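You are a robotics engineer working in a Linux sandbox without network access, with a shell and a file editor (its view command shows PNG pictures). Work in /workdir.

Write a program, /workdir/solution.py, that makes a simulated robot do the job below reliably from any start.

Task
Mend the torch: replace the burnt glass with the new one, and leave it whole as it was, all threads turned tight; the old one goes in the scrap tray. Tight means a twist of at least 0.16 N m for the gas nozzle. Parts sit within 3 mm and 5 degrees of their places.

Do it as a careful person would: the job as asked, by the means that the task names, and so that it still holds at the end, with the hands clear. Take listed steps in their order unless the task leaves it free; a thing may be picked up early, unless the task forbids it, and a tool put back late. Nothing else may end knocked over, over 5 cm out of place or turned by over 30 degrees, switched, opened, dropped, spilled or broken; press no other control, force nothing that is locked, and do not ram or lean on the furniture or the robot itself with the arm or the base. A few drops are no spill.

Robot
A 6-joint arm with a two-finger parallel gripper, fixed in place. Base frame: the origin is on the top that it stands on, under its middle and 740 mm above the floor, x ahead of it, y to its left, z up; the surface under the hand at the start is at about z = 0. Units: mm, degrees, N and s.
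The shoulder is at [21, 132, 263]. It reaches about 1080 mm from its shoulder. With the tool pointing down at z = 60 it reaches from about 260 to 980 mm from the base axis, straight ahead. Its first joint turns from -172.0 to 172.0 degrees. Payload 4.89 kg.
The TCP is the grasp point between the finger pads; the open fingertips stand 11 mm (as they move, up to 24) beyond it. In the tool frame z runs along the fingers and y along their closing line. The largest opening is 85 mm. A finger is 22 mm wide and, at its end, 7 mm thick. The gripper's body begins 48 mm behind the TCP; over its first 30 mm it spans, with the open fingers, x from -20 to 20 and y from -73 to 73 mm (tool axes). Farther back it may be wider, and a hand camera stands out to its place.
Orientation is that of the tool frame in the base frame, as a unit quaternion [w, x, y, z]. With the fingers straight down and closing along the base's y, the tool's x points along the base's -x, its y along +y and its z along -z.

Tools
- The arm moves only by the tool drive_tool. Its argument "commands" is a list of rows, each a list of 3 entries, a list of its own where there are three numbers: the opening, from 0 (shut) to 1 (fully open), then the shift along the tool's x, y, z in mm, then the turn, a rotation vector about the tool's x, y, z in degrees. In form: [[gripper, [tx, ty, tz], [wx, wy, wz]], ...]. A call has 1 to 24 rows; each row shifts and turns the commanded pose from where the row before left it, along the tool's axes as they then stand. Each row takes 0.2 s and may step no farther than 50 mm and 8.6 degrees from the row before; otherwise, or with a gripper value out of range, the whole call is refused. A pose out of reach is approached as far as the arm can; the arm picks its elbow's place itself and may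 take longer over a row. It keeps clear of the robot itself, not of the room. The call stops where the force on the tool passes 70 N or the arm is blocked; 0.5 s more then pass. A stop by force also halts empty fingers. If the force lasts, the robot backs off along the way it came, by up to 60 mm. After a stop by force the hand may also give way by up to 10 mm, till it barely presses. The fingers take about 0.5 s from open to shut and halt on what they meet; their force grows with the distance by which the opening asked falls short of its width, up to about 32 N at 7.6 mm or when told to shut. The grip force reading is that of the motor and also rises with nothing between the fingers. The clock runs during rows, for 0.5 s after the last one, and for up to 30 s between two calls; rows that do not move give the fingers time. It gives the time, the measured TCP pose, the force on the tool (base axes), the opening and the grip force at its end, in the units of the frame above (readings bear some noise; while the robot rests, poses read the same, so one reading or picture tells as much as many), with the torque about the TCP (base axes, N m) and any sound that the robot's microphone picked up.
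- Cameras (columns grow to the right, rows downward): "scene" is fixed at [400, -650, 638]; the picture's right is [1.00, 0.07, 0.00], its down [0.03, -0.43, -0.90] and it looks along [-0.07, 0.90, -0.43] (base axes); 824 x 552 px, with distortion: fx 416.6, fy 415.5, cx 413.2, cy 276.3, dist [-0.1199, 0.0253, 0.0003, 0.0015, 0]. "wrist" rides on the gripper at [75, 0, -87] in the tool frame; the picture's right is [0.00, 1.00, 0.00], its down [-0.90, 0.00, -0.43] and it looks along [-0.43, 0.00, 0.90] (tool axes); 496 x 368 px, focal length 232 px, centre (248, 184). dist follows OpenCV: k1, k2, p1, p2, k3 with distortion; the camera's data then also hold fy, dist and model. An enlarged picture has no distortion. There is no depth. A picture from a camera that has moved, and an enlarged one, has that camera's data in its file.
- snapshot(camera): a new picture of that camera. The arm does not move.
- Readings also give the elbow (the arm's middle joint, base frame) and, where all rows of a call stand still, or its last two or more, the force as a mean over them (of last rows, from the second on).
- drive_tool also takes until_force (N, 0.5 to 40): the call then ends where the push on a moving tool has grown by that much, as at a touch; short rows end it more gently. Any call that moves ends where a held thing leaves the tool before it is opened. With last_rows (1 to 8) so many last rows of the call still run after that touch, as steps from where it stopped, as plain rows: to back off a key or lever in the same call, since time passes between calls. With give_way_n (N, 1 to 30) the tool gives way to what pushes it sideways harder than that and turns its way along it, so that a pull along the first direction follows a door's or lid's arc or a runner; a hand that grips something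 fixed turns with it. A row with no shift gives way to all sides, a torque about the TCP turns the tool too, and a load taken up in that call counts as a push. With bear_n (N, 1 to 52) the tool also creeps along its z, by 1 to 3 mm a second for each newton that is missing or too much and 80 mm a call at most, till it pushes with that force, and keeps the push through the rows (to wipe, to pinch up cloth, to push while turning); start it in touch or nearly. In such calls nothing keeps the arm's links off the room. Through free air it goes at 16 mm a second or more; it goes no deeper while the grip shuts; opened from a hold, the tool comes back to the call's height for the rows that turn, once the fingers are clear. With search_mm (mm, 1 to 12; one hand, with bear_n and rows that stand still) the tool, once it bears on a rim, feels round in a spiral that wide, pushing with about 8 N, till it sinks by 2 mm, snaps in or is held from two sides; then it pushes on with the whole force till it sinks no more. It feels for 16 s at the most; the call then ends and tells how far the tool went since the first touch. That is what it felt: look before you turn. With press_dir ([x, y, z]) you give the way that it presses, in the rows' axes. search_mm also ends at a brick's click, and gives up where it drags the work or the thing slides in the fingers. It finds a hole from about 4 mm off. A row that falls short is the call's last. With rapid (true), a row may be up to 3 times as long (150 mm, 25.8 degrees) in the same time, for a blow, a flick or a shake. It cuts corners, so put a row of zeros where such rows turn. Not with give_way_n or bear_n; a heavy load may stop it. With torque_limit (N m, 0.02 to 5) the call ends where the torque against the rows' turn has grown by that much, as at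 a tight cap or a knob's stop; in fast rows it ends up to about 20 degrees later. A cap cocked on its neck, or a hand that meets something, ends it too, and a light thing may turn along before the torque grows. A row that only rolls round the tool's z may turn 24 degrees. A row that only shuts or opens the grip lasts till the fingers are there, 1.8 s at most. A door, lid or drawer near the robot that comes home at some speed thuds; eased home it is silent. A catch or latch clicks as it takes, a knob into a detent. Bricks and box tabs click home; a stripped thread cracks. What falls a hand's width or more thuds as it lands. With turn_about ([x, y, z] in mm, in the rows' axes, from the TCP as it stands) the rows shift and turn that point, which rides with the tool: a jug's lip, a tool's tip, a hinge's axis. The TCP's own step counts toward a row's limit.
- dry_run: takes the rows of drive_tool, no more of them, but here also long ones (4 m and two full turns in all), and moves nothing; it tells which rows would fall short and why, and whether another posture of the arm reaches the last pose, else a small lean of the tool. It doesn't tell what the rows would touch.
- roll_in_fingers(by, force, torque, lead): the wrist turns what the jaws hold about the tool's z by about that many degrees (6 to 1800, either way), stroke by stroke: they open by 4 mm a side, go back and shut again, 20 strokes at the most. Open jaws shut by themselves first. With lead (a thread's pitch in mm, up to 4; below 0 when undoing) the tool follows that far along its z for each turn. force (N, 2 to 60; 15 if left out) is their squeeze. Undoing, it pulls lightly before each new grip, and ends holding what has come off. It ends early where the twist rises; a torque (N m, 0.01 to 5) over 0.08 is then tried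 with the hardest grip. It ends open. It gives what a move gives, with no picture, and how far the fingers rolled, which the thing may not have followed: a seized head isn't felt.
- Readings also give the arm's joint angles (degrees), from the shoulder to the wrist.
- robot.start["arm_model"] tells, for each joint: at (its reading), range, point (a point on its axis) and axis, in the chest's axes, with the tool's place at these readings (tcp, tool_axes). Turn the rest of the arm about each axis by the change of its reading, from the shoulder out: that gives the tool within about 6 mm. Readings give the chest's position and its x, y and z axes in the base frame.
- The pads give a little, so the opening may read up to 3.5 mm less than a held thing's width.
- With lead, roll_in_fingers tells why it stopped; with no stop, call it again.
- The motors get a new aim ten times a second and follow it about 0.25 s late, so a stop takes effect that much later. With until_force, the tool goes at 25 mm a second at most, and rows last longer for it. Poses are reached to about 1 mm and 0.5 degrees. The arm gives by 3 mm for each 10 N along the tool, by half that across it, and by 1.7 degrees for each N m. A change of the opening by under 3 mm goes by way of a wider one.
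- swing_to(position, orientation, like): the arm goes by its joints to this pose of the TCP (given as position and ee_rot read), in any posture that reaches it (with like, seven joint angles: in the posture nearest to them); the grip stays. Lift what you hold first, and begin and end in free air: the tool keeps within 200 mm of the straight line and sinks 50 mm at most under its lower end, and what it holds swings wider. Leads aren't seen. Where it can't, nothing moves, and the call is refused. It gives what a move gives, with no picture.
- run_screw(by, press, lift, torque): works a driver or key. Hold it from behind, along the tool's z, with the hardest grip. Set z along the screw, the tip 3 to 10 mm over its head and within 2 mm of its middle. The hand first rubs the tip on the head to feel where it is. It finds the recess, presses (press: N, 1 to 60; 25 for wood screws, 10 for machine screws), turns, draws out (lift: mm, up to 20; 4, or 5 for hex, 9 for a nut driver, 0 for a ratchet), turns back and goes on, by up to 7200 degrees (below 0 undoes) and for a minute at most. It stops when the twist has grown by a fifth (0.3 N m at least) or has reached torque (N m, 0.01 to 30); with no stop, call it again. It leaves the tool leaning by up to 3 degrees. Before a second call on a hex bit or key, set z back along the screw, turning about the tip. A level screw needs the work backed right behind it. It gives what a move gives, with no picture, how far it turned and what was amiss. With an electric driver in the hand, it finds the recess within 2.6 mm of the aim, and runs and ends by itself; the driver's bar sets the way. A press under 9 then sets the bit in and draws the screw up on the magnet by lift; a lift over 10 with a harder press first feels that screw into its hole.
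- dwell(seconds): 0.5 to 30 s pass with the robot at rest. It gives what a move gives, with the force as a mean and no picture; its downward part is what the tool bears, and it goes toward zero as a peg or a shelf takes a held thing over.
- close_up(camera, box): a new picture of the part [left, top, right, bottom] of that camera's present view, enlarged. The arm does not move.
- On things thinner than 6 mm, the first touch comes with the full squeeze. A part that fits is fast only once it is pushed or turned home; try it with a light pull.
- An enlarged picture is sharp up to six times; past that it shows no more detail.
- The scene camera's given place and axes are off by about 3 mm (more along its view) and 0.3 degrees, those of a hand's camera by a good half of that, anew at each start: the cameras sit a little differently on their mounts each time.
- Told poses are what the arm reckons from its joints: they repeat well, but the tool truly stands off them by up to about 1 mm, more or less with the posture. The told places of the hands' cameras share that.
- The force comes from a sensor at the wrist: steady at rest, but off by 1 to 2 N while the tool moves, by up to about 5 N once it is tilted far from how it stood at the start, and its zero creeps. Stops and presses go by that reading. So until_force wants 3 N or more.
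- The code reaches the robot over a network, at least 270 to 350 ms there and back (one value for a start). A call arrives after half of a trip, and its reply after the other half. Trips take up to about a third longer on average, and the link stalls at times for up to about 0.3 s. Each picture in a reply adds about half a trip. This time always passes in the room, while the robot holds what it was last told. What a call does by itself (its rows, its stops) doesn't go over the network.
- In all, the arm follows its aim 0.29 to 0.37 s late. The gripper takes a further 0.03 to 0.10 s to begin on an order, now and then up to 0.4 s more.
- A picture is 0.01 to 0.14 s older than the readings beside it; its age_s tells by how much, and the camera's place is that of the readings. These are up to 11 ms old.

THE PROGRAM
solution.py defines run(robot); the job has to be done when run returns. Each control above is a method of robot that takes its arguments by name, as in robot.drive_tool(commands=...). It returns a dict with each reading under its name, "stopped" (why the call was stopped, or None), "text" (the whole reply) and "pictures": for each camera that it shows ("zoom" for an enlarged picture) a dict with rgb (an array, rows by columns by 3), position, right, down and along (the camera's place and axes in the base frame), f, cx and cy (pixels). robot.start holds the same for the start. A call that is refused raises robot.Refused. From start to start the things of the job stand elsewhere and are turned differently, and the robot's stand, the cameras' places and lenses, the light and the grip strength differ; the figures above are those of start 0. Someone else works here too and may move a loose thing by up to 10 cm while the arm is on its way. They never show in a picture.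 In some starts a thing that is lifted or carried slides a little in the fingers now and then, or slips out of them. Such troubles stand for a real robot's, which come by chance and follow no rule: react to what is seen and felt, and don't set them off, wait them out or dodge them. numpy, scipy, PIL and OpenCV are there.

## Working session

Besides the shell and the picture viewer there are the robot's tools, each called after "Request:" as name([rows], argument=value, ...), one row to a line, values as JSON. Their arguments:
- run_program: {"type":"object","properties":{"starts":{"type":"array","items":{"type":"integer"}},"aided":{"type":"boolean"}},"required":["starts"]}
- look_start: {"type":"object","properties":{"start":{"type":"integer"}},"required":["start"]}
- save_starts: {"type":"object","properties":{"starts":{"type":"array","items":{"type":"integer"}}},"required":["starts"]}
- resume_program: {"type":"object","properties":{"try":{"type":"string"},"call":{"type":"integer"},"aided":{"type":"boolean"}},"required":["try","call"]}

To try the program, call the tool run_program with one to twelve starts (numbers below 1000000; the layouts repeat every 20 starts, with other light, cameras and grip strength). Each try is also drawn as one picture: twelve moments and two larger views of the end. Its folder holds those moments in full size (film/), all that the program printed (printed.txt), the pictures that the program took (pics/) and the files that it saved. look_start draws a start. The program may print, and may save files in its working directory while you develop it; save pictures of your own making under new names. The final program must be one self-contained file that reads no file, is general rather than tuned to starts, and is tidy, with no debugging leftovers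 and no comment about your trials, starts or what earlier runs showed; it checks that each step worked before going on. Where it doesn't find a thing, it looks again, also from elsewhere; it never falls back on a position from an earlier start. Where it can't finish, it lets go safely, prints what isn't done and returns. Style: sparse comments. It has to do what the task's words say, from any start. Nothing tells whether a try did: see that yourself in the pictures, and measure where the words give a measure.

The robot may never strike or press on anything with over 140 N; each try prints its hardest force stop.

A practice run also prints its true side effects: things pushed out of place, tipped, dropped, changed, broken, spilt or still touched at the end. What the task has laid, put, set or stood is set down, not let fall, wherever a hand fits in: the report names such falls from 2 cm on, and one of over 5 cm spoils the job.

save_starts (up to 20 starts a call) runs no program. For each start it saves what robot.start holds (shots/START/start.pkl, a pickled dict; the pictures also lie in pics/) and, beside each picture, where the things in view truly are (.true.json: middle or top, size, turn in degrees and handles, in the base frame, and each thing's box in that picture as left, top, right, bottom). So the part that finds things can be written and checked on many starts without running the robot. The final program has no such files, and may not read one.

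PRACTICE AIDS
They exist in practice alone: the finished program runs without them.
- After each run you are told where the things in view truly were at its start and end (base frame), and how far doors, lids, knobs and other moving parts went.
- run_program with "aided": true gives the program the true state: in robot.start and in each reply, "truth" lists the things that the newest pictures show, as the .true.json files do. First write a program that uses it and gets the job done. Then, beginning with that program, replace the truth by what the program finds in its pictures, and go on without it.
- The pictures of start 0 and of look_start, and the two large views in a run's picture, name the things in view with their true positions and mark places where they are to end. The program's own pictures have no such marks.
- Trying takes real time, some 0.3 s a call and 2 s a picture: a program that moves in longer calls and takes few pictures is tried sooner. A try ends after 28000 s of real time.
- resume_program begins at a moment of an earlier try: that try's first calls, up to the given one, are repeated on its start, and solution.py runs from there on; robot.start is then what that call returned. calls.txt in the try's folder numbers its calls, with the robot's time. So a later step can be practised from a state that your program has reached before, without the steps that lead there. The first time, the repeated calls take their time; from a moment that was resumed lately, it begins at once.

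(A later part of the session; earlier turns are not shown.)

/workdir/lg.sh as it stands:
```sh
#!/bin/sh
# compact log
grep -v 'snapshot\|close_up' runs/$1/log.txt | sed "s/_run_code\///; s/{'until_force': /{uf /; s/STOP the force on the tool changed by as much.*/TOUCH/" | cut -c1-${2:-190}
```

```bash
cd /workdir; ./lg.sh 020_start34 400 | sed "s/{'stopped in row[^}]*}//; s/attempt\///; s/fit_in\///" | awk '/gas nozzle \[.*35|gas nozzle \[.*36/{f=1} f' | cut -c1-165 | head -78
```

```text
    fit 2 gas nozzle [368.69 155.93 115.44] lean 0.1 e 0.95 a 0.81 ([370.0, 155.0, 116.0], 0)
5 12.3 survey/travel/move 19  [369.1, 156.0, 319.8] j7 134.9 F [0.8, 0.3, -0.1] Tz 0.0 w 85.2  
    fit 4 gas nozzle [371.81 154.93 114.12] lean 0.1 e 0.89 a 0.85 ([370.0, 155.0, 116.0], 0)
8 17.4 survey/travel/move 13  [371.7, 155.6, 319.6] j7 45.2 F [-0.3, -0.2, 0.5] Tz -0.02 w 85.2  
    fit 6 gas nozzle [370.02 156.58 114.38] lean 0.1 e 0.88 a 0.83 ([370.0, 155.0, 116.0], 0)
11 22.7 survey/travel/move 13  [371.4, 154.8, 319.5] j7 -45.1 F [0.0, 0.1, 0.4] Tz 0.0 w 85.2  
    fit 8 gas nozzle [368.27 154.9  114.44] lean 0.0 e 0.96 a 0.83 ([370.0, 155.0, 116.0], 0)
14 27.9 survey/travel/move 13  [371.9, 154.4, 320.0] j7 -135.1 F [0.2, -0.1, 0.3] Tz 0.0 w 85.2  
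    fit 10 gas nozzle [370.09 153.31 114.36] lean 0.1 e 0.92 a 0.85 ([370.0, 155.0, 116.0], 0)
17 31.4 survey/travel/move 5  [370.8, 154.3, 184.8] j7 -135.2 F [0.2, 0.1, 0.5] Tz 0.02 w 85.2  
    fit 11 gas nozzle [370.2 153.1 114.6] lean 0.0 e 0.93 a 0.93 ([370.0, 155.0, 116.0], 0)
19 36.1 survey/travel/move 13  [372.2, 155.1, 185.1] j7 -45.2 F [0.5, -0.2, 0.5] Tz -0.01 w 85.2  
    fit 12 gas nozzle [368.37 154.7  114.99] lean 0.0 e 0.92 a 0.93 ([370.0, 155.0, 116.0], 0)
21 40.8 survey/travel/move 13  [372.3, 155.2, 184.9] j7 45.0 F [0.3, 0.2, 0.5] Tz -0.01 w 85.2  
    fit 13 gas nozzle [370.18 156.7  114.83] lean 0.1 e 0.85 a 0.92 ([370.0, 155.0, 116.0], 0)
23 45.4 survey/travel/move 13  [372.5, 155.2, 184.7] j7 135.0 F [0.4, -0.2, 0.5] Tz 0.01 w 85.2  
    fit 14 gas nozzle [372.16 155.   114.86] lean 0.1 e 0.91 a 0.91 ([370.0, 155.0, 116.0], 0)
    calib [370.16 154.91 115.92] [-1.37  1.62 -0.5 ] [-0.    0.03  0.02]
25 49.0 look_from/travel/rise/move 5  [371.8, 155.0, 319.7] j7 135.0 F [-0.3, 0.2, -0.4] Tz -0.01 w 85.2  
26 53.4 find_tray/look_from/travel/move 17  [662.4, 83.7, 320.1] j7 0.0 F [0.0, 0.4, 0.6] Tz 0.0 w 85.2  
28 56.8 find/inspect/travel/move 9  [370.2, 154.3, 198.8] j7 -0.3 F [0.2, 0.0, 0.8] Tz 0.01 w 85.2  
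29 58.2 find/inspect/travel/move 2  [370.6, 155.0, 169.0] j7 -0.2 F [0.3, 0.4, 0.9] Tz 0.02 w 85.2  
    fit 16 gas nozzle [370.15 154.78 115.82] lean 0.0 e 0.87 a 0.89 ([370.0, 155.0, 116.0], 0)
31 60.8 take_off/take/pick/grip 2  [370.5, 155.0, 169.0] j7 -0.2 F [0.3, 0.1, 0.8] Tz 0.02 w 65.1  
32 62.2 take_off/take/pick/move 2  [370.0, 154.5, 154.0] j7 0.0 F [0.5, 0.2, 0.4] Tz 0.0 w 65.1  
33 65.2 take_off/take/pick/move 10 {uf 6} [370.0, 155.5, 108.9] j7 -0.3 F [0.5, 0.1, 0.7] Tz 0.0 w 65.1  
    fit 17 gas nozzle [370.15 154.83 116.05] lean 0.1 e 0.55 a 0.95 ([370.0, 155.0, 116.0], 0)
35 68.3 take/pick/close_on/grip 2  [370.2, 154.8, 109.0] j7 -0.4 F [1.8, -3.1, 0.8] Tz 0.02 w 48.4  
36 71.0 take/pick/unscrew/roll 8 {'torque_limit': 0.9} [370.9, 154.6, 109.4] j7 -159.4 F [2.2, -1.6, 0.1] Tz -0.05 w 46.8  
37 72.4 take/pick/unscrew/move 5 {uf 6} [370.9, 154.6, 109.4] j7 -159.5 F [2.1, -3.5, 0.6] Tz -0.05 w 46.8  STOP stopped in row 3: the force on the tool changed by a
38 74.0 pick/unscrew/regrip/grip 2  [370.2, 155.5, 109.4] j7 -159.7 F [-0.2, 0.2, 0.3] Tz 0.0 w 65.1  
39 78.0 pick/unscrew/regrip/roll 15  [369.9, 155.4, 109.0] j7 160.0 F [0.3, 0.5, 1.0] Tz 0.0 w 65.1  
40 80.3 unscrew/regrip/close_on/grip 2  [370.1, 154.6, 110.0] j7 160.0 F [1.4, -2.9, 3.0] Tz 0.01 w 48.0  
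41 84.3 take/pick/unscrew/roll 15 {'torque_limit': 0.9} [370.5, 154.9, 111.7] j7 -159.6 F [1.6, -3.1, 0.1] Tz -0.04 w 48.0  
42 85.8 take/pick/unscrew/move 5 {uf 6} [370.5, 154.9, 111.7] j7 -159.7 F [0.0, -0.4, 0.1] Tz -0.06 w 48.0  STOP stopped in row 3: the force on the tool changed by a
43 87.4 pick/unscrew/regrip/grip 2  [369.7, 155.7, 111.7] j7 -159.6 F [0.3, -0.3, -0.1] Tz -0.01 w 64.5  
44 91.4 pick/unscrew/regrip/roll 15  [369.6, 155.6, 111.5] j7 159.9 F [0.0, 0.0, 0.1] Tz -0.01 w 64.5  
45 93.0 unscrew/regrip/close_on/grip 2  [370.1, 154.7, 111.7] j7 159.7 F [2.1, -2.8, 0.2] Tz 0.01 w 48.0  
46 97.0 take/pick/unscrew/roll 15 {'torque_limit': 0.9} [370.1, 154.9, 113.0] j7 -159.8 F [1.8, -2.4, 0.4] Tz -0.04 w 48.0  
47 98.5 take/pick/unscrew/move 5 {uf 6} [370.0, 154.8, 113.1] j7 -160.0 F [-0.3, -0.3, 0.9] Tz -0.01 w 48.0  STOP stopped in row 3: the force on the tool changed by 
48 100.1 pick/unscrew/regrip/grip 2  [369.9, 154.9, 113.1] j7 -160.0 F [-0.1, 0.3, 0.8] Tz -0.01 w 65.7  
49 104.1 pick/unscrew/regrip/roll 15  [369.4, 155.1, 112.6] j7 160.3 F [0.4, 0.5, 0.6] Tz -0.01 w 65.7  
50 106.3 unscrew/regrip/close_on/grip 2  [369.9, 154.6, 112.8] j7 160.2 F [2.0, -2.9, 0.5] Tz -0.01 w 46.8  
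51 110.3 take/pick/unscrew/roll 15 {'torque_limit': 0.9} [370.1, 155.0, 114.2] j7 -160.4 F [0.2, 0.2, 1.1] Tz -0.01 w 46.8  
52 112.3 take/pick/unscrew/move 5 {uf 6} [370.1, 154.9, 122.2] j7 -160.4 F [-0.2, 0.4, -1.4] Tz 0.0 w 46.8  
53 114.5 take_off/take/pick/move 1 {uf 10} [369.8, 155.3, 150.6] j7 -159.9 F [0.3, 0.1, -1.5] Tz -0.01 w 46.8  
54 115.9 take/pick/rise/move 2  [369.8, 155.3, 166.1] j7 -160.4 F [0.5, 0.4, -1.3] Tz -0.01 w 46.8  
55 118.3 park/carry/travel/move 7  [369.2, 300.5, 164.6] j7 -150.0 F [0.3, 0.0, -1.2] Tz 0.0 w 46.8  
    fit 18 gas nozzle [369.34 300.49 170.65] lean 0.4 e 0.80 a 0.96 ([369.0, 300.0, 171.0], 0)
58 121.8 take_off/park/set_down/move 5  [370.0, 299.5, 65.1] j7 -149.9 F [0.5, 0.0, -0.7] Tz 0.02 w 46.8  
59 123.8 take_off/park/set_down/move 1 {uf 5} [370.3, 299.4, 37.7] j7 -150.4 F [0.1, 0.2, -0.4] Tz 0.02 w 46.8  
60 126.3 take_off/park/set_down/move 10 {uf 4} [370.6, 300.2, 29.7] j7 -149.8 F [0.5, 0.5, 0.6] Tz 0.0 w 46.8  STOP stopped in row 8: the force on the tool changed b
61 127.9 park/set_down/let_go/grip 2  [370.6, 300.2, 29.7] j7 -149.8 F [0.2, 0.4, 0.8] Tz 0.01 w 65.1  
62 129.5 take_off/park/set_down/move 3  [370.3, 300.2, 89.9] j7 -150.3 F [0.5, 0.2, 0.2] Tz -0.01 w 65.1  
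63 131.4 inspect/travel/rise/move 4  [369.5, 299.5, 199.9] j7 -150.1 F [0.4, 0.3, -0.4] Tz -0.01 w 65.1  
64 137.0 find/inspect/travel/move 23  [371.1, 155.1, 200.0] j7 -0.2 F [0.0, 0.4, 0.4] Tz 0.0 w 65.1  
65 138.4 find/inspect/travel/move 2  [369.8, 155.3, 185.8] j7 0.4 F [0.6, 0.3, 0.9] Tz 0.01 w 65.1  
    fit 20 brass gas ring [370.14 154.79 103.2 ] lean 0.4 e 0.93 a 0.95 ([370.0, 155.0, 103.0], 0)
67 140.8 take_off/take/pick/grip 2  [369.9, 155.3, 185.9] j7 0.4 F [0.5, 0.0, 1.0] Tz 0.01 w 47.1  
68 142.2 take_off/take/pick/move 2  [370.5, 154.5, 170.8] j7 -0.6 F [-0.4, -0.1, 0.3] Tz 0.01 w 47.1  
69 145.3 take_off/take/pick/move 10 {uf 6} [370.2, 154.8, 125.9] j7 0.3 F [0.4, 0.5, 0.6] Tz 0.01 w 47.1  
    fit 21 brass gas ring [370.49 154.79 103.18] lean 0.3 e 0.87 a 0.96 ([370.0, 155.0, 103.0], 0)
71 147.9 take/pick/close_on/grip 2  [370.1, 154.8, 125.9] j7 0.3 F [0.7, 0.6, 0.7] Tz 0.0 w 30.1  
72 149.4 take_off/take/pick/move 1 {uf 10} [369.5, 154.9, 137.5] j7 0.3 F [0.2, 0.0, -0.7] Tz -0.01 w 30.1  
73 150.8 take/pick/rise/move 2  [369.6, 155.0, 155.8] j7 -0.3 F [0.7, -0.2, -0.8] Tz -0.01 w 30.1  
74 153.3 park/carry/travel/move 7  [420.8, 9.4, 154.8] j7 -0.1 F [0.4, 0.7, -0.7] Tz -0.01 w 30.1  
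    fit 22 brass gas ring [421.03   9.22 132.04] lean 0.4 e 0.87 a 0.96 ([421.0, 10.0, 132.0], 0)
77 156.4 take_off/park/set_down/move 4  [420.2, 11.0, 66.7] j7 0.3 F [-0.1, 0.2, -0.4] Tz 0.0 w 30.1  
78 158.5 take_off/park/set_down/move 1 {uf 5} [419.4, 10.6, 39.8] j7 -0.4 F [0.0, 0.5, 0.1] Tz 0.01 w 30.1  
79 161.0 take_off/park/set_down/move 10 {uf 4} [420.3, 9.4, 31.1] j7 -0.2 F [0.3, 0.4, 0.0] Tz 0.02 w 30.1  STOP stopped in row 8: the force on the tool changed by a
80 162.6 park/set_down/let_go/grip 2  [420.3, 9.4, 31.0] j7 -0.2 F [0.3, 0.1, 0.3] Tz 0.03 w 46.8  
81 164.2 take_off/park/set_down/move 3  [420.1, 9.7, 90.8] j7 0.3 F [0.1, 0.5, -0.4] Tz -0.01 w 47.1  
82 166.0 inspect/travel/rise/move 4  [419.7, 8.8, 200.3] j7 -0.7 F [-0.2, 0.4, 0.0] Tz -0.01 w 47.1  
83 168.0 find/inspect/travel/move 5  [370.0, 155.0, 200.7] j7 -0.3 F [0.5, -0.4, 0.3] Tz 0.01 w 46.8  
84 169.4 find/inspect/travel/move 2  [370.1, 155.1, 174.0] j7 0.0 F [0.0, 0.3, 0.5] Tz 0.0 w 46.8  
    fit 24 burnt glass [369.51 154.97  90.94] lean 0.2 e 0.77 a 0.83 ([370.0, 155.0, 91.0], 0)
86 171.7 scrap/take/pick/grip 2  [370.2, 155.2, 174.0] j7 0.0 F [0.1, 0.4, 0.1] Tz 0.0 w 46.8  
87 173.1 scrap/take/pick/move 2  [370.2, 155.1, 159.4] j7 0.0 F [-0.1, 0.6, 0.9] Tz 0.01 w 46.8  
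```

```bash
cd /workdir && ./lg.sh 020_start56 400 | sed "s/{'stopped in row[^}]*}//; s/attempt\///; s/fit_in\///" | awk '/fit .*new glass/{f=1} f' | cut -c1-150 | head -30
```

```text
    fit 30 new glass [304.33 173.29  13.4 ] lean 12.7 e 0.92 a 0.91 ([305.0, 173.0, 12.0], 13)
106 dry every row is in reach
107 203.8 close_in/inspect/travel/move 5  [304.5, 173.1, 200.5] j7 21.1 F [0.7, 0.3, -0.1] Tz -0.01 w 46.7  
108 205.6 close_in/inspect/travel/move 4  [304.3, 173.2, 97.1] j7 21.1 F [0.3, -0.1, 0.3] Tz 0.01 w 46.7  
    fit 31 new glass [305.22 171.97  13.04] lean 21.0 e 0.80 a 0.93 ([305.0, 173.0, 12.0], 13)
    fit 31 new glass [305.5  172.27  11.85] lean 160.4 e 0.91 a 0.93 ([305.0, 173.0, 12.0], 13)
110 dry every row is in reach
111 209.0 close_in/inspect/travel/move 3  [306.0, 177.6, 85.9] j7 13.1 F [0.4, -0.8, 0.0] Tz -0.01 w 46.7  
    fit 32 new glass [305.93 172.52  11.62] lean 160.3 e 0.79 a 0.92 ([305.0, 173.0, 12.0], 13)
113 211.3 take/pick/move 2  [306.0, 176.1, 71.5] j7 12.4 F [0.4, -0.5, 0.0] Tz 0.01 w 46.7  
114 214.3 take/pick/move 10 {uf 6} [305.9, 173.2, 26.2] j7 12.9 F [0.8, -0.1, -0.3] Tz 0.0 w 46.7  
    fit 33 new glass [305.19 172.81  13.4 ] lean 159.3 e 0.55 a 0.84 ([305.0, 173.0, 12.0], 13)
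116 216.7 take/pick/close_on/grip 2  [306.3, 181.0, 27.1] j7 12.6 F [1.5, 29.5, -0.2] Tz 0.19 w 29.7  
117 218.0 take/pick/move 1 {uf 10} [306.3, 181.3, 27.3] j7 12.7 F [0.2, 0.8, 0.3] Tz -0.03 w 29.7  STOP stopped in row 1: the force on the tool change
118 220.0 carry/travel/rise/move 5  [306.1, 181.2, 139.6] j7 13.9 F [0.5, -0.4, -1.0] Tz -0.01 w 29.7  
119 223.7 park/carry/travel/move 13  [624.8, 250.5, 138.7] j7 15.3 F [0.0, -0.1, -0.6] Tz 0.0 w 29.7  
    fit 34 new glass [621.5  250.28 125.45] lean 159.8 e 0.47 a 0.90 ([622.0, 251.0, 124.0], 13)
    fit 34 new glass [621.7  250.36 125.27] lean 159.4 e 0.48 a 0.90 ([622.0, 251.0, 124.0], 13)
122 229.6 free_hand/park/set_down/move 4  [627.8, 250.3, 62.2] j7 14.9 F [0.5, 0.1, -0.1] Tz 0.0 w 29.7  
123 231.7 free_hand/park/set_down/move 1 {uf 5} [627.8, 249.9, 35.1] j7 14.9 F [0.5, -0.2, -0.2] Tz 0.0 w 29.7  
124 234.2 free_hand/park/set_down/move 10 {uf 4} [627.9, 250.1, 27.0] j7 15.2 F [0.8, 0.1, 0.3] Tz 0.01 w 29.7  STOP stopped in row 8: the force on th
125 235.7 park/set_down/let_go/grip 2  [627.9, 250.1, 27.0] j7 15.2 F [0.7, -0.2, 0.0] Tz 0.01 w 46.7  
126 237.3 free_hand/park/set_down/move 3  [627.7, 250.1, 87.2] j7 14.9 F [0.6, 0.3, -0.3] Tz -0.03 w 46.7  
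127 239.1 free_hand/rise/move 4  [627.4, 249.8, 199.9] j7 15.0 F [0.3, -0.5, -0.8] Tz -0.02 w 46.7  
128 240.8 look_from/travel/rise/move 4  [627.6, 250.1, 320.0] j7 15.0 F [0.4, 0.0, -0.6] Tz -0.02 w 46.7  
129 242.4 find/look_from/travel/move 3  [624.4, 250.2, 319.9] j7 0.1 F [0.7, -0.1, -0.4] Tz -0.02 w 46.7  
    fit 37 new glass [626.12 250.25   8.17] lean 171.1 e 0.92 a 0.98 ([625.0, 250.0, 9.0], 0)
132 dry every row is in reach
133 248.2 close_in/inspect/travel/move 7  [626.4, 250.2, 92.7] j7 -0.8 F [1.1, -0.3, -0.2] Tz -0.02 w 46.7  
    fit 38 new glass [624.45 250.15   9.27] lean 0.1 e 0.85 a 0.88 ([625.0, 250.0, 9.0], 0)
```

```bash
cd /workdir && wc -l src/*.py && cat lg.sh && ls | head -80 && cat src/00_base.py src/10_view.py
```

```text
  113 src/00_base.py
  114 src/10_view.py
  216 src/20_parts.py
   22 src/25_shapes.py
  173 src/30_arm.py
   61 src/40_eyes.py
  580 src/50_job.py
 1279 total
#!/bin/sh
# compact log
grep -v 'snapshot\|close_up' runs/$1/log.txt | sed "s/_run_code\///; s/{'until_force': /{uf /; s/STOP the force on the tool changed by as much.*/TOUCH/" | cut -c1-${2:-190}
__pycache__
aided.py
build.sh
chk.py
data.py
dev.py
devtail.py
ed.py
exp_insert.py
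fix.pkl
lg.sh
lib0.py
mont.py
pics
pr.sh
probe.py
runs
shots
show.py
solution.py
src
src_v1
start0
t1.py
t10.py
t11.py
t12.py
t13.py
t14.py
t15.py
t2.py
t3.py
t4.py
t5.py
t6.py
t7.py
t8.py
t9.py
v
"""Replace the protective glass of the laser torch.

Base frame, mm and degrees. A part's pose is the middle of its foot and its axis.
"""
from collections import namedtuple
from contextlib import suppress
from itertools import chain

import cv2
import numpy as np
from scipy import ndimage
from scipy.optimize import least_squares
from scipy.spatial.transform import Rotation

UP = np.array([0.0, 0.0, 1.0])
ZERO = np.zeros(3)
DOWN = np.diag([-1.0, 1.0, -1.0])

HIGH = 320          # the fingers clear everything on the bench
OVER = 200          # the fingers clear the whole torch
NEAR = 60           # close looks are taken from this far behind a grasp
REACH = (260, 980)
HIGH_REACH = (400, 960)
WRIST_LIMIT = 160
PITCH = 1.5
TIGHT = 0.3         # N m
THREAD = 4.7        # how far the nozzle sinks as it is screwed on
TRAY_SIZE, TRAY_FLOOR, TRAY_RIM = np.array([100, 130]), 4, 25

# The torch as blocks, measured from its neck: first and last x, half width, top.
TORCH = ((-60, 200, 55, 10), (-46, 130, 30, 70), (45, 85, 9, 80), (130, 215, 21, 62))
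NECK_RADIUS, NECK_TOP = 24, 88

Pose = namedtuple("Pose", "foot axis")
Fit = namedtuple("Fit", "pose edges area")


class Mishap(Exception):
    """The step went wrong and can be begun again."""


class Trouble(Exception):
    """The job can't go on."""


def unit(v):
    return v / np.maximum(np.linalg.norm(v, axis=-1, keepdims=True), 1e-9)


def turn(vector):
    return Rotation.from_rotvec(np.array(vector, float), degrees=True).as_matrix()


def turn_vector(matrix):
    return Rotation.from_matrix(matrix).as_rotvec(degrees=True)


def angle(a, b):
    return np.degrees(np.arccos(np.clip(unit(a) @ unit(b), -1, 1)))


def align(a, b):
    """The least rotation that takes direction a to b."""
    normal = np.cross(a, b)
    if np.linalg.norm(normal) < 1e-9:
        normal = np.cross(a, [1, 0.3, 0.1])
    return turn(unit(normal) * angle(a, b))


def wrap(degrees):
    return (degrees + 180) % 360 - 180


def heading(degrees):
    return np.array([np.cos(np.radians(degrees)), np.sin(np.radians(degrees)), 0.0])


def bearing(v):
    return np.degrees(np.arctan2(v[1], v[0]))


def facing(direction):
    """The tool pointing down, with its camera side toward that direction."""
    return turn(UP * (bearing(direction) - 180)) @ DOWN


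def toppled(pose):
    return angle(pose.axis, UP) > 35


def pitch(axis):
    """How far an axis in the tool's frame leans from upright toward the camera."""
    return np.degrees(np.arctan2(axis[0], -axis[2]))


def at(point, z):
    return np.array([point[0], point[1], z], float)


def apart(a, b):
    return np.hypot(a[..., 0] - b[..., 0], a[..., 1] - b[..., 1])


def ramp(x, zero, one):
    return np.clip((x - zero) / (one - zero), 0, 1)


def grid(centre, half, pitch):
    """A square of points on the table."""
    x, y = np.meshgrid(*[np.arange(-half, half + 1, pitch)] * 2)
    return np.stack([centre[0] + x, centre[1] + y, np.zeros(x.shape)], -1)


# ---------------------------------------------------------------- pictures

def camera_axes(picture):
    return np.c_[picture["right"], picture["down"], picture["along"]]


class Blob:
    """The least rectangle round some level points."""

    def __init__(self, points):
        centre, sides, slope = cv2.minAreaRect(points[:, :2].astype(np.float32))
        order = np.argsort(sides)
        self.centre, self.sides = at(centre, points[0, 2]), np.array(sides)[order]
        self.axes = np.array([heading(slope), heading(slope + 90)])[order]

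    def depth(self, points):
        """How far inside the points are."""
        return (self.sides / 2 - np.abs((points - self.centre) @ self.axes.T)).min(-1)


class View:
    """A picture with the place and axes of its camera."""

    def __init__(self, picture, origin, axes):
        self.origin, self.axes = np.array(origin, float), axes
        self.focal = np.array([picture["f"], picture.get("fy", picture["f"])])
        self.centre = np.array([picture["cx"], picture["cy"]]) - 0.5
        self.dist = np.array(picture.get("dist", np.zeros(5)), float)
        self.rgb = cv2.GaussianBlur(picture["rgb"].astype(np.float32), (0, 0), 0.7)
        self.size = np.array(self.rgb.shape[1::-1])
        self.colour = colour_maps(self.rgb)

    def project(self, points):
        local = (np.asarray(points, float) - self.origin) @ self.axes
        flat = local[..., :2] / np.maximum(local[..., 2:], 1e-3)
        if self.dist.any():
            k1, k2, p1, p2, k3 = self.dist
            x, y = np.moveaxis(np.clip(flat, -3, 3), -1, 0)
            rr = x * x + y * y
            gain = 1 + rr * (k1 + rr * (k2 + rr * k3))
            flat = np.stack([x * gain + 2 * p1 * x * y + p2 * (rr + 2 * x * x),
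                             y * gain + 2 * p2 * x * y + p1 * (rr + 2 * y * y)], -1)
        return np.clip(flat * self.focal + self.centre, -1e4, 1e4)

    def rays(self, pixels):
        flat = (np.asarray(pixels, float) - self.centre) / self.focal
        if self.dist.any():
            flat = cv2.undistortPoints(flat.reshape(-1, 1, 2), np.eye(3), self.dist).reshape(flat.shape)
        return unit(np.concatenate([flat, np.ones_like(flat[..., :1])], -1)) @ self.axes.T

    def on_plane(self, pixels, z):
        rays = self.rays(pixels)
        return self.origin + rays * (z - self.origin[2]) / np.minimum(rays[..., 2:], -1e-3)

    def shows(self, pixels, margin=0):
        return ((pixels >= margin) & (pixels <= self.size - 1 - margin)).all(-1)

    def mm_per_pixel(self, point):
        return (point - self.origin) @ self.axes[:, 2] / self.focal[0]

    def match(self, colour, points):
        """How well the picture has that colour at a two-dimensional array of points."""
        ahead = unit(points - self.origin) @ self.axes[:, 2] > 0.4
        return sample(self.colour[colour], self.project(points)) * ahead

    def blobs(self, colour, z, hidden=False):
        """The patches of a colour, measured as if they lay at height z."""
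        mask = ((self.colour[colour] > 0.4) & ~np.array(hidden)).astype(np.uint8)
        mask = cv2.morphologyEx(mask, cv2.MORPH_CLOSE, np.ones((3, 3)))
        for contour in cv2.findContours(mask, cv2.RETR_EXTERNAL, cv2.CHAIN_APPROX_NONE)[0]:
            if len(contour) >= 8:
                yield Blob(self.on_plane(contour[:, 0], z))


def sample(image, pixels):
    """The image at a two-dimensional array of pixels; zero outside."""
    return cv2.remap(image, pixels.astype(np.float32), None, cv2.INTER_LINEAR)


def colour_maps(rgb):
    """For each material, how well each pixel matches it (0 to 1)."""
    hue, sat, value = cv2.split(cv2.cvtColor(rgb, cv2.COLOR_RGB2HSV))
    hue = wrap(hue - 120) + 120
    sat = sat * value / (value + 12)
    bright = max(np.percentile(value[::4, ::4], 70), 70)

    def band(low, high, soft):
        return ramp(hue, low - soft, low + soft) * ramp(hue, high + soft, high - soft)

    maps = {
        "red": band(-30, 13, 4) * ramp(sat, 0.15, 0.4),
        "bright copper": band(11, 34, 3) * ramp(sat, 0.15, 0.4),
        "dull copper": band(8, 42, 4) * ramp(sat, 0.04, 0.18) * ramp(value / bright, 0.85, 0.62),
        "brass": band(32, 75, 3) * ramp(sat, 0.12, 0.35),
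        "tan": band(17, 45, 4) * ramp(sat, 0.2, 0.4),
        "blue": band(195, 245, 6) * ramp(sat, 0.4, 0.52),
        "table": band(172, 240, 8) * ramp(sat, 0.04, 0.09) * ramp(sat, 0.5, 0.42)
        * ramp(value / bright, 0.3, 0.45),
        "pale": ramp(sat, 0.22, 0.14) * (1 - band(172, 240, 8) * ramp(sat, 0.05, 0.11))
        * ramp(value / bright, 0.55, 0.8),
        "black": ramp(value / bright, 0.62, 0.35) * ramp(sat * value, 35, 20),
    }
    maps["copper"] = np.maximum(maps["bright copper"], maps["dull copper"])
    shade = 1.5 * np.log(value + 10)
    maps["brass bore"] = maps["brass"] - shade
    maps["copper bore"] = maps["copper"] - shade
    maps["ember"] = maps["red"] * ramp(value / bright, 1.5, 0.65)
    maps["pane"] = ramp(sat, 0.42, 0.3) * ramp(value / bright, 0.25, 0.45)
    maps["soot"] = np.maximum(maps["tan"], maps["black"])
    maps["dark"] = ramp(value / bright, 2, 0)
    maps["clear"] = np.zeros_like(value)
    return {name: image.astype(np.float32) for name, image in maps.items()}
```

```bash
cd /workdir && cat src/20_parts.py src/25_shapes.py src/30_arm.py
```

```text
# ---------------------------------------------------------------- round parts

def merit(fit):
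    return fit.edges * (1 + fit.area) / 2


def is_good(fit):
    return fit.area > 0.5 and fit.edges > np.interp(fit.area, (0.75, 0.9), (0.5, 0.36))


class Part:
    """A solid of revolution. Each line of its profile runs through (radius, height, material
    from there on). grip: the TCP's height over its foot; seat: its foot's height in the torch;
    entry: the height at which it first meets the torch; waist: where it is held when toppled;
    lying: its lean then; hue: the colour by which it is spotted."""

    def __init__(self, name, colours, lines, grip, seat, entry, waist, lying=90, hue=None):
        self.name, self.colours, self.hue, self.grip = name, colours, hue or colours[0], grip
        self.seat, self.entry, self.waist, self.lying = seat, entry, waist, lying
        self.materials = ["clear"] + sorted({p[2] for line in lines for p in line} - {"clear"})
        self.faces = [(*a[:2], *b[:2], self.materials.index(a[2]))
                      for line in lines for a, b in zip(line, line[1:])]
        self.faint = np.array([m in ("clear", "black", "brass bore") for m in self.materials])
        self.rims = sorted({p[:2] for line in lines for p in line if p[0] > 0})
        self.radius = max(r for r, _ in self.rims)
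        self.height = max(z for _, z in self.rims)
        self.opening = (2 * self.radius + 17) / 85

    def middle(self, pose):
        return pose.foot + pose.axis * self.height / 2

    def posed(self, middle, axis):
        return Pose(middle - axis * self.height / 2, axis)

    def lowest(self, pose):
        lean = np.hypot(*pose.axis[:2])
        return pose.foot[2] + min(z * pose.axis[2] - r * lean for r, z in self.rims)

    def resting(self, point, axis):
        """The pose on the table with its middle over that point."""
        pose = self.posed(at(point, 0), axis)
        return Pose(pose.foot - UP * self.lowest(pose), axis)

    def grasp_point(self, pose, rotation):
        waist = pose.foot + pose.axis * self.waist
        if not toppled(pose):
            return waist - rotation[:, 2] * (self.grip - self.waist)
        point = waist - rotation[:, 2] * 13
        return at(point, max(point[2], self.lowest(pose) + 28))

    def grasps(self, pose):
        """The rotations of the hand in which the fingers close squarely on the part."""
        level = unit(np.cross(UP, pose.axis + [1e-6, 0, 0]))
        lines = [turn(pose.axis * a) @ level for a in range(0, 360, 12)]
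        if self.height < self.radius * 2:
            lines += [pose.axis, -pose.axis]
        for y in lines:
            z = unit(y * y[2] - UP)
            rotation = np.c_[np.cross(y, z), y, z]
            for slant in (0, -9, 9, -20, 20, -35, 35, -pitch(rotation.T @ pose.axis)):
                slanted = rotation @ turn([0, slant, 0])
                if abs(y[2]) < 0.62 and angle(slanted[:, 2], -UP) < 46:
                    yield slanted

    def cast(self, view, pose, pixels):
        """The material that each pixel's ray meets first."""
        frame = align(UP, pose.axis)
        o = (view.origin - pose.foot) @ frame
        d = view.rays(pixels) @ frame
        nearest = np.full(d.shape[:-1], np.inf)
        found = np.zeros(d.shape[:-1], int)
        with np.errstate(all="ignore"):
            for r0, z0, r1, z1, material in self.faces:
                if z0 == z1:
                    t = (z0 - o[2]) / d[..., 2]
                    r = np.hypot(o[0] + t * d[..., 0], o[1] + t * d[..., 1])
                    hits = [(t, (r - r0) * (r - r1) <= 0)]
                else:
                    k = (r1 - r0) / (z1 - z0)
                    q = r0 + k * (o[2] - z0)
                    a = d[..., 0] ** 2 + d[..., 1] ** 2 - (k * d[..., 2]) ** 2
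                    b = d[..., :2] @ o[:2] - k * q * d[..., 2]
                    root = np.sqrt(b * b - a * (o[:2] @ o[:2] - q * q))
                    hits = [(t, (o[2] + t * d[..., 2] - z0) * (o[2] + t * d[..., 2] - z1) <= 0)
                            for t in ((-b - root) / a, (-b + root) / a)]
                for t, within in hits:
                    first = within & (t > 0) & (t < nearest)
                    nearest[first], found[first] = t[first], material
        return found

    def outline(self, view, pose):
        """Where the picture should change material: points, image normals, both materials."""
        frame = align(UP, pose.axis)
        eye = (view.origin - pose.foot) @ frame
        points, tangents = [], []
        for r, z in self.rims:
            a = np.linspace(0, 2 * np.pi, int(30 + 3 * r), endpoint=False)
            points.append(np.c_[r * np.cos(a), r * np.sin(a), z + 0 * a])
            tangents.append(np.c_[-np.sin(a), np.cos(a), 0 * a])
        for r0, z0, r1, z1, _ in self.faces:
            if abs(z1 - z0) < 3:
                continue
            grazing = (r0 + (r1 - r0) / (z1 - z0) * (eye[2] - z0)) / max(np.hypot(*eye[:2]), 1e-6)
            for side in (-1, 1) if abs(grazing) < 1 else ():
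                out = heading(bearing(eye) + side * np.degrees(np.arccos(grazing)))
                a, b = r0 * out + z0 * UP, r1 * out + z1 * UP
                t = np.linspace(0.08, 0.92, int(abs(z1 - z0) / 2))[:, None]
                points.append(a + t * (b - a))
                tangents.append(unit(b - a) + 0 * t)
        points = pose.foot + np.vstack(points) @ frame.T
        pixels = view.project(points)
        along = unit(view.project(points + 0.05 * np.vstack(tangents) @ frame.T) - pixels)
        normals = along[:, ::-1] * [1, -1]
        hair = 0.06 / view.mm_per_pixel(self.middle(pose))
        behind, ahead = self.cast(view, pose, pixels + np.array([-hair, hair])[:, None, None] * normals)
        keep = (behind != ahead) & view.shows(pixels, 4)
        return points[keep], normals[keep], behind[keep], ahead[keep]

    def edges(self, view, pose, reach):
        """Outline points, their normals, the nearby edges' pixels, whether each was seen,
        and how surely it should have been."""
        points, normals, behind, ahead = self.outline(view, pose)
        due = np.where(self.faint[behind] & self.faint[ahead], 0.25, 1.0)
        if len(points) < 12:
            return points, normals, normals, np.zeros(len(points), bool), due
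        pixels = view.project(points)
        steps = np.arange(-np.ceil(reach) - 3, np.ceil(reach) + 3.1, 0.5)
        lines = pixels[:, None] + steps[:, None] * normals[:, None]
        maps = np.array([sample(view.colour[m], lines) for m in self.materials])
        index = np.arange(len(points))
        match = maps[behind, index] - maps[ahead, index]
        change = np.clip(match[:, 1:-9] - match[:, 9:-1], 0, 1)
        rgb = sample(view.rgb, lines)
        contrast = np.linalg.norm(rgb[:, 3:-7] - rgb[:, 7:-3], axis=-1)
        steps = steps[5:-5]
        score = contrast * ramp(change, 0.1, 0.5) * np.exp(-0.5 * (steps / reach) ** 2)
        best = np.clip(score.argmax(1), 1, len(steps) - 2)
        for _ in range(2):
            uphill = np.array([contrast[index, best + k] for k in (-1, 0, 1)]).argmax(0) - 1
            best = np.clip(best + uphill, 1, len(steps) - 2)
        a, b, c = (contrast[index, best + k] for k in (-1, 0, 1))
        shift = steps[best] + 0.5 * np.clip((a - c) / np.minimum(2 * (a - 2 * b + c), -1e-6), -1, 1)
        return points, normals, pixels + shift[:, None] * normals, score.max(1) > 4, due

    def fit(self, view, pose, within=3.0, trust=10.0, lean=20.0):
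        """Pull the pose onto the picture's edges; trust (mm) and lean (degrees) say how far
        the given pose may be off, within how far off its outline may look (mm)."""
        start, start_axis = self.middle(pose), pose.axis
        middle, axis = start, start_axis
        scale = view.mm_per_pixel(middle)
        prior = 1 / np.repeat([trust, lean], 3) ** 2
        share = 0.0
        for reach in np.maximum(np.array([1, 0.7, 0.45, 0.3, 0.15, 0.1]) * within / scale, 2):
            points, normals, targets, seen, due = self.edges(view, self.posed(middle, axis), reach)
            if seen.sum() < 12:
                return Fit(self.posed(middle, axis), 0.0, 0.0)
            points, normals, targets = points[seen], normals[seen], targets[seen]
            for _ in range(4):
                pixels = view.project(points)
                miss = ((targets - pixels) * normals).sum(1)
                slope = np.stack([((view.project(points + 0.01 * e) - pixels) * normals).sum(1) * 100
                                  for e in np.eye(3)], 1)
                slope = np.c_[slope, np.radians(np.cross(points - middle, slope))]
                weight = 0.5 / (1 + (miss / (0.35 * reach)) ** 2) ** 2
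                drift = np.r_[middle - start, turn_vector(align(start_axis, axis))]
                normal = (slope.T * weight) @ slope + np.diag(prior)
                normal[3:, 3:] += 10 * np.outer(axis, axis)
                step = np.linalg.solve(normal, (slope.T * weight) @ miss - prior * drift)
                points = (points - middle) @ turn(step[3:]).T + middle + step[:3]
                middle, axis = middle + step[:3], turn(step[3:]) @ axis
            share = due[seen] @ (np.abs(miss) < max(1.2, 0.3 / scale)) / due.sum()
        pose = self.posed(middle, axis)
        return Fit(pose, share, self.overlap(view, pose))

    def best_fit(self, view, poses, spread, lean=10.0, allowed=lambda pose: True):
        """The best fit from the given poses and from spread mm round each of them.
        A fit that changes the lean has to be clearly better than one that keeps it."""
        shifts = [ZERO] + [spread * view.axes @ heading(a) for a in range(0, 360, 60)]
        starts = [Pose(pose.foot + shift, pose.axis) for pose in poses for shift in shifts]
        fits = []
        for give in (0.3, lean):
            tries = [self.fit(view, pose, spread, lean=give) for pose in starts]
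            fits.append(max((fit for fit in tries if allowed(fit.pose)), key=merit,
                            default=Fit(poses[0], 0.0, 0.0)))
        best = fits[1] if merit(fits[1]) > merit(fits[0]) + 0.05 else fits[0]
        finer = self.fit(view, best.pose, 1.0, lean=lean)
        return finer if best.edges and merit(finer) > merit(best) - 0.03 else best

    def overlap(self, view, pose):
        """The least share of any of the part's own colours that the picture bears out."""
        middle = self.middle(pose)
        half = np.hypot(self.radius, self.height / 2) / view.mm_per_pixel(middle)
        steps = np.linspace(-half, half, 36)
        pixels = view.project(middle) + np.stack(np.meshgrid(steps, steps), -1)
        found = self.cast(view, pose, pixels)
        shares = []
        for colour in self.colours:
            own = (found == self.materials.index(colour)) & view.shows(pixels)
            if own.sum() > 25:
                shares.append(float(sample(view.colour[colour], pixels)[own].mean()))
        return min(shares, default=0.0)

    def guesses(self, view, point):
        """The ways of resting that would put the part's own colour round that point's pixel."""
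        pixel = view.project(point)
        steps = np.linspace(-2.4, 2.4, 50) * self.radius / view.mm_per_pixel(point)
        pixels = pixel + np.stack(np.meshgrid(steps, steps), -1)
        axes = [UP, -UP] + [turn(heading(a) * self.lying) @ UP for a in range(0, 360, 30)]
        for pose in [self.resting(point, axis) for axis in axes] + [Pose(UP * self.seat, UP)]:
            z = self.middle(pose)[2]
            pose = self.posed(view.on_plane(pixel, z), pose.axis)
            own = pixels[self.cast(view, pose, pixels) == self.materials.index(self.colours[0])]
            if len(own):
                yield self.posed(view.on_plane(2 * pixel - (own.min(0) + own.max(0)) / 2, z), pose.axis)


def glass(name, rim, pane):
    lines = [[(10.9, 0, rim), (14, 0, rim), (14.9, 1.8, rim), (14.9, 18, rim), (10.9, 18, rim),
              (10.9, 13, pane), (0, 13, pane)],
             [(10.9, 0, rim), (10.9, 10, pane), (0, 10, pane)]]
    return Part(name, (rim, pane), lines, grip=32.5, seat=82, entry=88, waist=9)


NEW_GLASS = glass("new glass", "red", "pane")
BURNT_GLASS = glass("burnt glass", "ember", "soot")
GAS_RING = Part("brass gas ring", ("brass",),
                [[(7.9, 0, "brass"), (10.7, 0, "brass"), (10.7, 5, "brass"), (14.9, 5, "brass"),
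                  (15, 16.8, "brass"), (14.5, 17.5, "brass"), (7.9, 17.5, "brass bore"),
                  (7.9, 0, "brass")]],
                grip=31, seat=94.6, entry=100, waist=11)
NOZZLE = Part("gas nozzle", ("copper", "black"),
              [[(0, 30, "black"), (20.3, 30, "black"), (20.3, 0, "black"), (23.9, 0, "black"),
                (23.9, 21.7, "black"), (22.4, 22, "black"), (20.9, 34, "black"), (17, 37.1, "black"),
                (14.6, 37.1, "copper"), (14.6, 42.9, "copper"), (4.44, 72, "copper"),
                (2.86, 72, "copper bore"), (2.86, 60, "copper bore"), (0, 60, "copper")]],
              grip=29, seat=80, entry=112, waist=13, lying=114, hue="bright copper")


# ---------------------------------------------------------------- the arm

def hand_shape(part):
    """Points on the outside of the hand, in the tool's axes, as it takes that part."""
    opening = 85 * part.opening
    points = [(x, side * (width / 2 + y), np.interp(width, (30, 49, 64, 85), (23.5, 21, 17, 11)))
              for width in (opening, 2 * part.radius) for x in (-11, 0, 11) for side in (-1, 1) for y in (0, 8)]
    for back in (0, 15, 30, 48):
        half_x, half_y = np.interp(back, (10, 48), (11, 20)), np.interp(back, (10, 48), (opening / 2 + 9, 73))
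        points += [(x, y, -back) for x in (-half_x, 0, half_x)
                   for y in np.linspace(-half_y, half_y, 9 if back == 48 else 2)]
    points += [45 * heading(a) - UP * back for a in range(0, 360, 45) for back in (90, 170, 250)]
    points += [(x, y, -72) for x in (55, 70, 85, 100) for y in (-40, -20, 0, 20, 40)]
    return np.array(points)


def righting(axis):
    """For a part with this axis in the tool's frame, how far the tool is to lean as it puts it
    down: so that it comes to stand, or at least to lie if it was upside down."""
    lean = pitch(axis) * (abs(axis[1]) < 0.5)
    return np.clip(lean, -35, 60) if -45 < lean < 97 else lean - 90 if 120 < lean < 155 else 0


class Arm:
    """Moves the hand along arcs round the base, minding the range of the wrist."""

    def __init__(self, robot):
        self.robot, self.state, self.opening = robot, robot.start, 1.0
        model = robot.start["arm_model"]
        joints, tcp = np.array(model["point"]), np.array(model["tcp"])
        self.hub = joints[0] + robot.start["chest position"]
        self.sideways = (tcp - joints[0]) @ model["axis"][1]
        self.span = np.linalg.norm(joints[3] - joints[0]) + np.linalg.norm(joints[4] - joints[3])
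        self.link, self.tool = apart(joints[5], joints[6]), joints[5, 2] - tcp[2]
        self.aim = self.upright(self.position, self.wrist)
        self.part = self.grasp = None       # what is held, and its pose in the tool's axes

    @property
    def position(self):
        return np.array(self.state["position"], float)

    @property
    def rotation(self):
        return Rotation.from_quat(np.roll(self.state["ee_rot"], -1)).as_matrix()

    @property
    def wrist(self):
        return self.state["joint angles"][-1]

    @property
    def holding(self):
        return self.opening == 0 and self.state["gripper_width"] > 12

    @property
    def held_pose(self):
        return Pose(self.position + self.rotation @ self.grasp.foot, self.rotation @ self.grasp.axis)

    def hold(self, part, pose):
        self.part = part
        self.grasp = Pose(self.rotation.T @ (pose.foot - self.position), self.rotation.T @ pose.axis)

    def swing(self, point):
        """The first joint's angle with the hand over that point."""
        return bearing(point - self.hub) - np.degrees(np.arcsin(self.sideways / apart(point, self.hub)))

    def upright(self, point, wrist=0.0):
        return turn(UP * (self.swing(point) - wrist)) @ DOWN

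    def wrist_for(self, point, rotation):
        return wrap(self.swing(point) - bearing(-rotation[:, 0]))

    def leant(self, point, rotation):
        """The rotation, leant outward as far as it takes to reach the point."""
        ahead = self.link + np.sqrt(self.span ** 2 - (point[2] + self.tool - self.hub[2]) ** 2)
        lacking = apart(point, self.hub) - np.hypot(ahead, self.sideways) + 12
        lean = np.degrees(np.arcsin(np.clip(lacking / self.tool, 0, 0.6)))
        return turn(heading(self.swing(point) - 90) * lean) @ rotation

    def reaches(self, point, margin=0):
        reach = apart(point, self.hub)
        return (reach > REACH[0] + margin) & (reach < REACH[1] - margin)

    def nearest(self, point, reach):
        """The nearest point within that span of distances from the hub."""
        return at(self.hub + np.clip(apart(point, self.hub), *reach) * heading(bearing(point - self.hub)), point[2])

    def rows(self, steps):
        return [[self.opening, np.asarray(shift, float).tolist(), np.asarray(spin, float).tolist()]
                for shift, spin in steps]

    def drive(self, steps, **options):
        """Run (shift, turn) steps in the tool's axes; true if the call was stopped."""
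        held = self.holding
        self.state = self.robot.drive_tool(commands=self.rows(steps), **options)
        if held and not self.holding:
            raise Mishap(f"the {self.part.name} slipped out of the fingers")
        return bool(self.state["stopped"])

    def grip(self, opening):
        if opening != self.opening:
            self.opening = opening
            self.drive([(ZERO, ZERO)] * 2)

    def plan(self, target, rotation, step, spin=8):
        ends = []
        for point, frame in ((self.position, self.rotation), (target, rotation)):
            tilt = align(-UP, frame[:, 2])
            ends.append(np.r_[apart(point, self.hub), bearing(point - self.hub), point[2],
                              turn_vector(tilt.T @ frame @ DOWN)[2], turn_vector(tilt)])
        change = ends[1] - ends[0]
        wrist = self.wrist + self.swing(target) - self.swing(self.position) - wrap(change[3])
        change[3] = wrap(change[3]) + 360 * np.sign(wrist) * (abs(wrist) > 180)
        arc = np.radians(change[1]) * max(ends[0][0], ends[1][0])
        count = int(max(np.linalg.norm([change[0], arc, change[2]]) / step,
                        (abs(change[3]) + np.linalg.norm(change[4:])) / spin)) + 1
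        poses = [(at(self.hub + q[0] * heading(q[1]), q[2]), turn(q[4:]) @ turn(UP * q[3]) @ DOWN)
                 for q in np.linspace(ends[0], ends[0] + change, count + 1)]
        return [(a.T @ (q - p), turn_vector(a.T @ b)) for (p, a), (q, b) in zip(poses, poses[1:])]

    def can_approach(self, target, rotation):
        rotation = self.leant(target, rotation)
        steps = self.plan(target - NEAR * rotation[:, 2], rotation, 400, 60) + [(UP * (NEAR + 3), ZERO)]
        return "fall short" not in self.robot.dry_run(commands=self.rows(steps))["text"]

    def move(self, target, rotation=None, guard=None, step=45, roughly=False):
        """Go to a pose, or roughly: as far as the arm can. With a guard (N) it ends at a touch,
        and then returns true."""
        if rotation is not None:
            self.aim = rotation
        for _ in range(6):
            steps = self.plan(target, self.leant(target, self.aim), min(step, 30) if self.holding else step)
            if guard:
                if self.drive(steps[:24], until_force=guard):
                    return True
            elif self.drive((steps + [(ZERO, ZERO)])[:24]):
                raise Mishap("the hand met something")
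            if len(steps) <= 24 and (roughly or np.linalg.norm(self.position - target) < 5):
                return False
        raise Mishap("the hand can't get there")

    def rise(self, z, guard=None):
        return self.position[2] < z - 5 and self.move(at(self.position, z), guard=guard, roughly=True)

    def travel(self, target, rotation, height):
        """Up to a clear height, across, and down again."""
        height = max(height, target[2])
        if apart(self.position, target) > 15 or angle(self.rotation[:, 0], rotation[:, 0]) > 15:
            self.rise(height)
            self.move(at(target, height), rotation, roughly=True)
        if np.linalg.norm(self.position - target) > 3 or rotation is not self.aim:
            self.move(target, rotation, roughly=True)

    def settle(self, target, rotation, within, point=ZERO):
        """Bring a point of the tool over the target, coming in from one side against the play."""
        self.aim = rotation
        back = rotation.T @ (6 * UP + 2.5 * heading(self.swing(target) + 90))
        for _ in range(4):
            if np.linalg.norm((target - self.position - self.rotation @ point) * [1, 1, 0.3]) < within:
                break
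            miss = self.rotation.T @ (target - self.position - rotation @ point)
            self.drive([(miss + back, turn_vector(self.rotation.T @ rotation)), (ZERO, ZERO),
                        (-back / 2, ZERO), (-back / 2, ZERO), (ZERO, ZERO)])

    def roll(self, wrist, step=22.0, lead=0.0, **options):
        """Turn the wrist to that angle, following a thread's lead; true if it was stopped."""
        change = wrist - self.wrist
        count = int(abs(change) / step) + 1
        steps = [(UP * lead * change / count / 360, UP * change / count)] * count
        stopped = any(self.drive(steps[i:i + 24], **options) for i in range(0, count, 24))
        self.aim = align(self.rotation[:, 2], -UP) @ self.rotation
        return stopped
```

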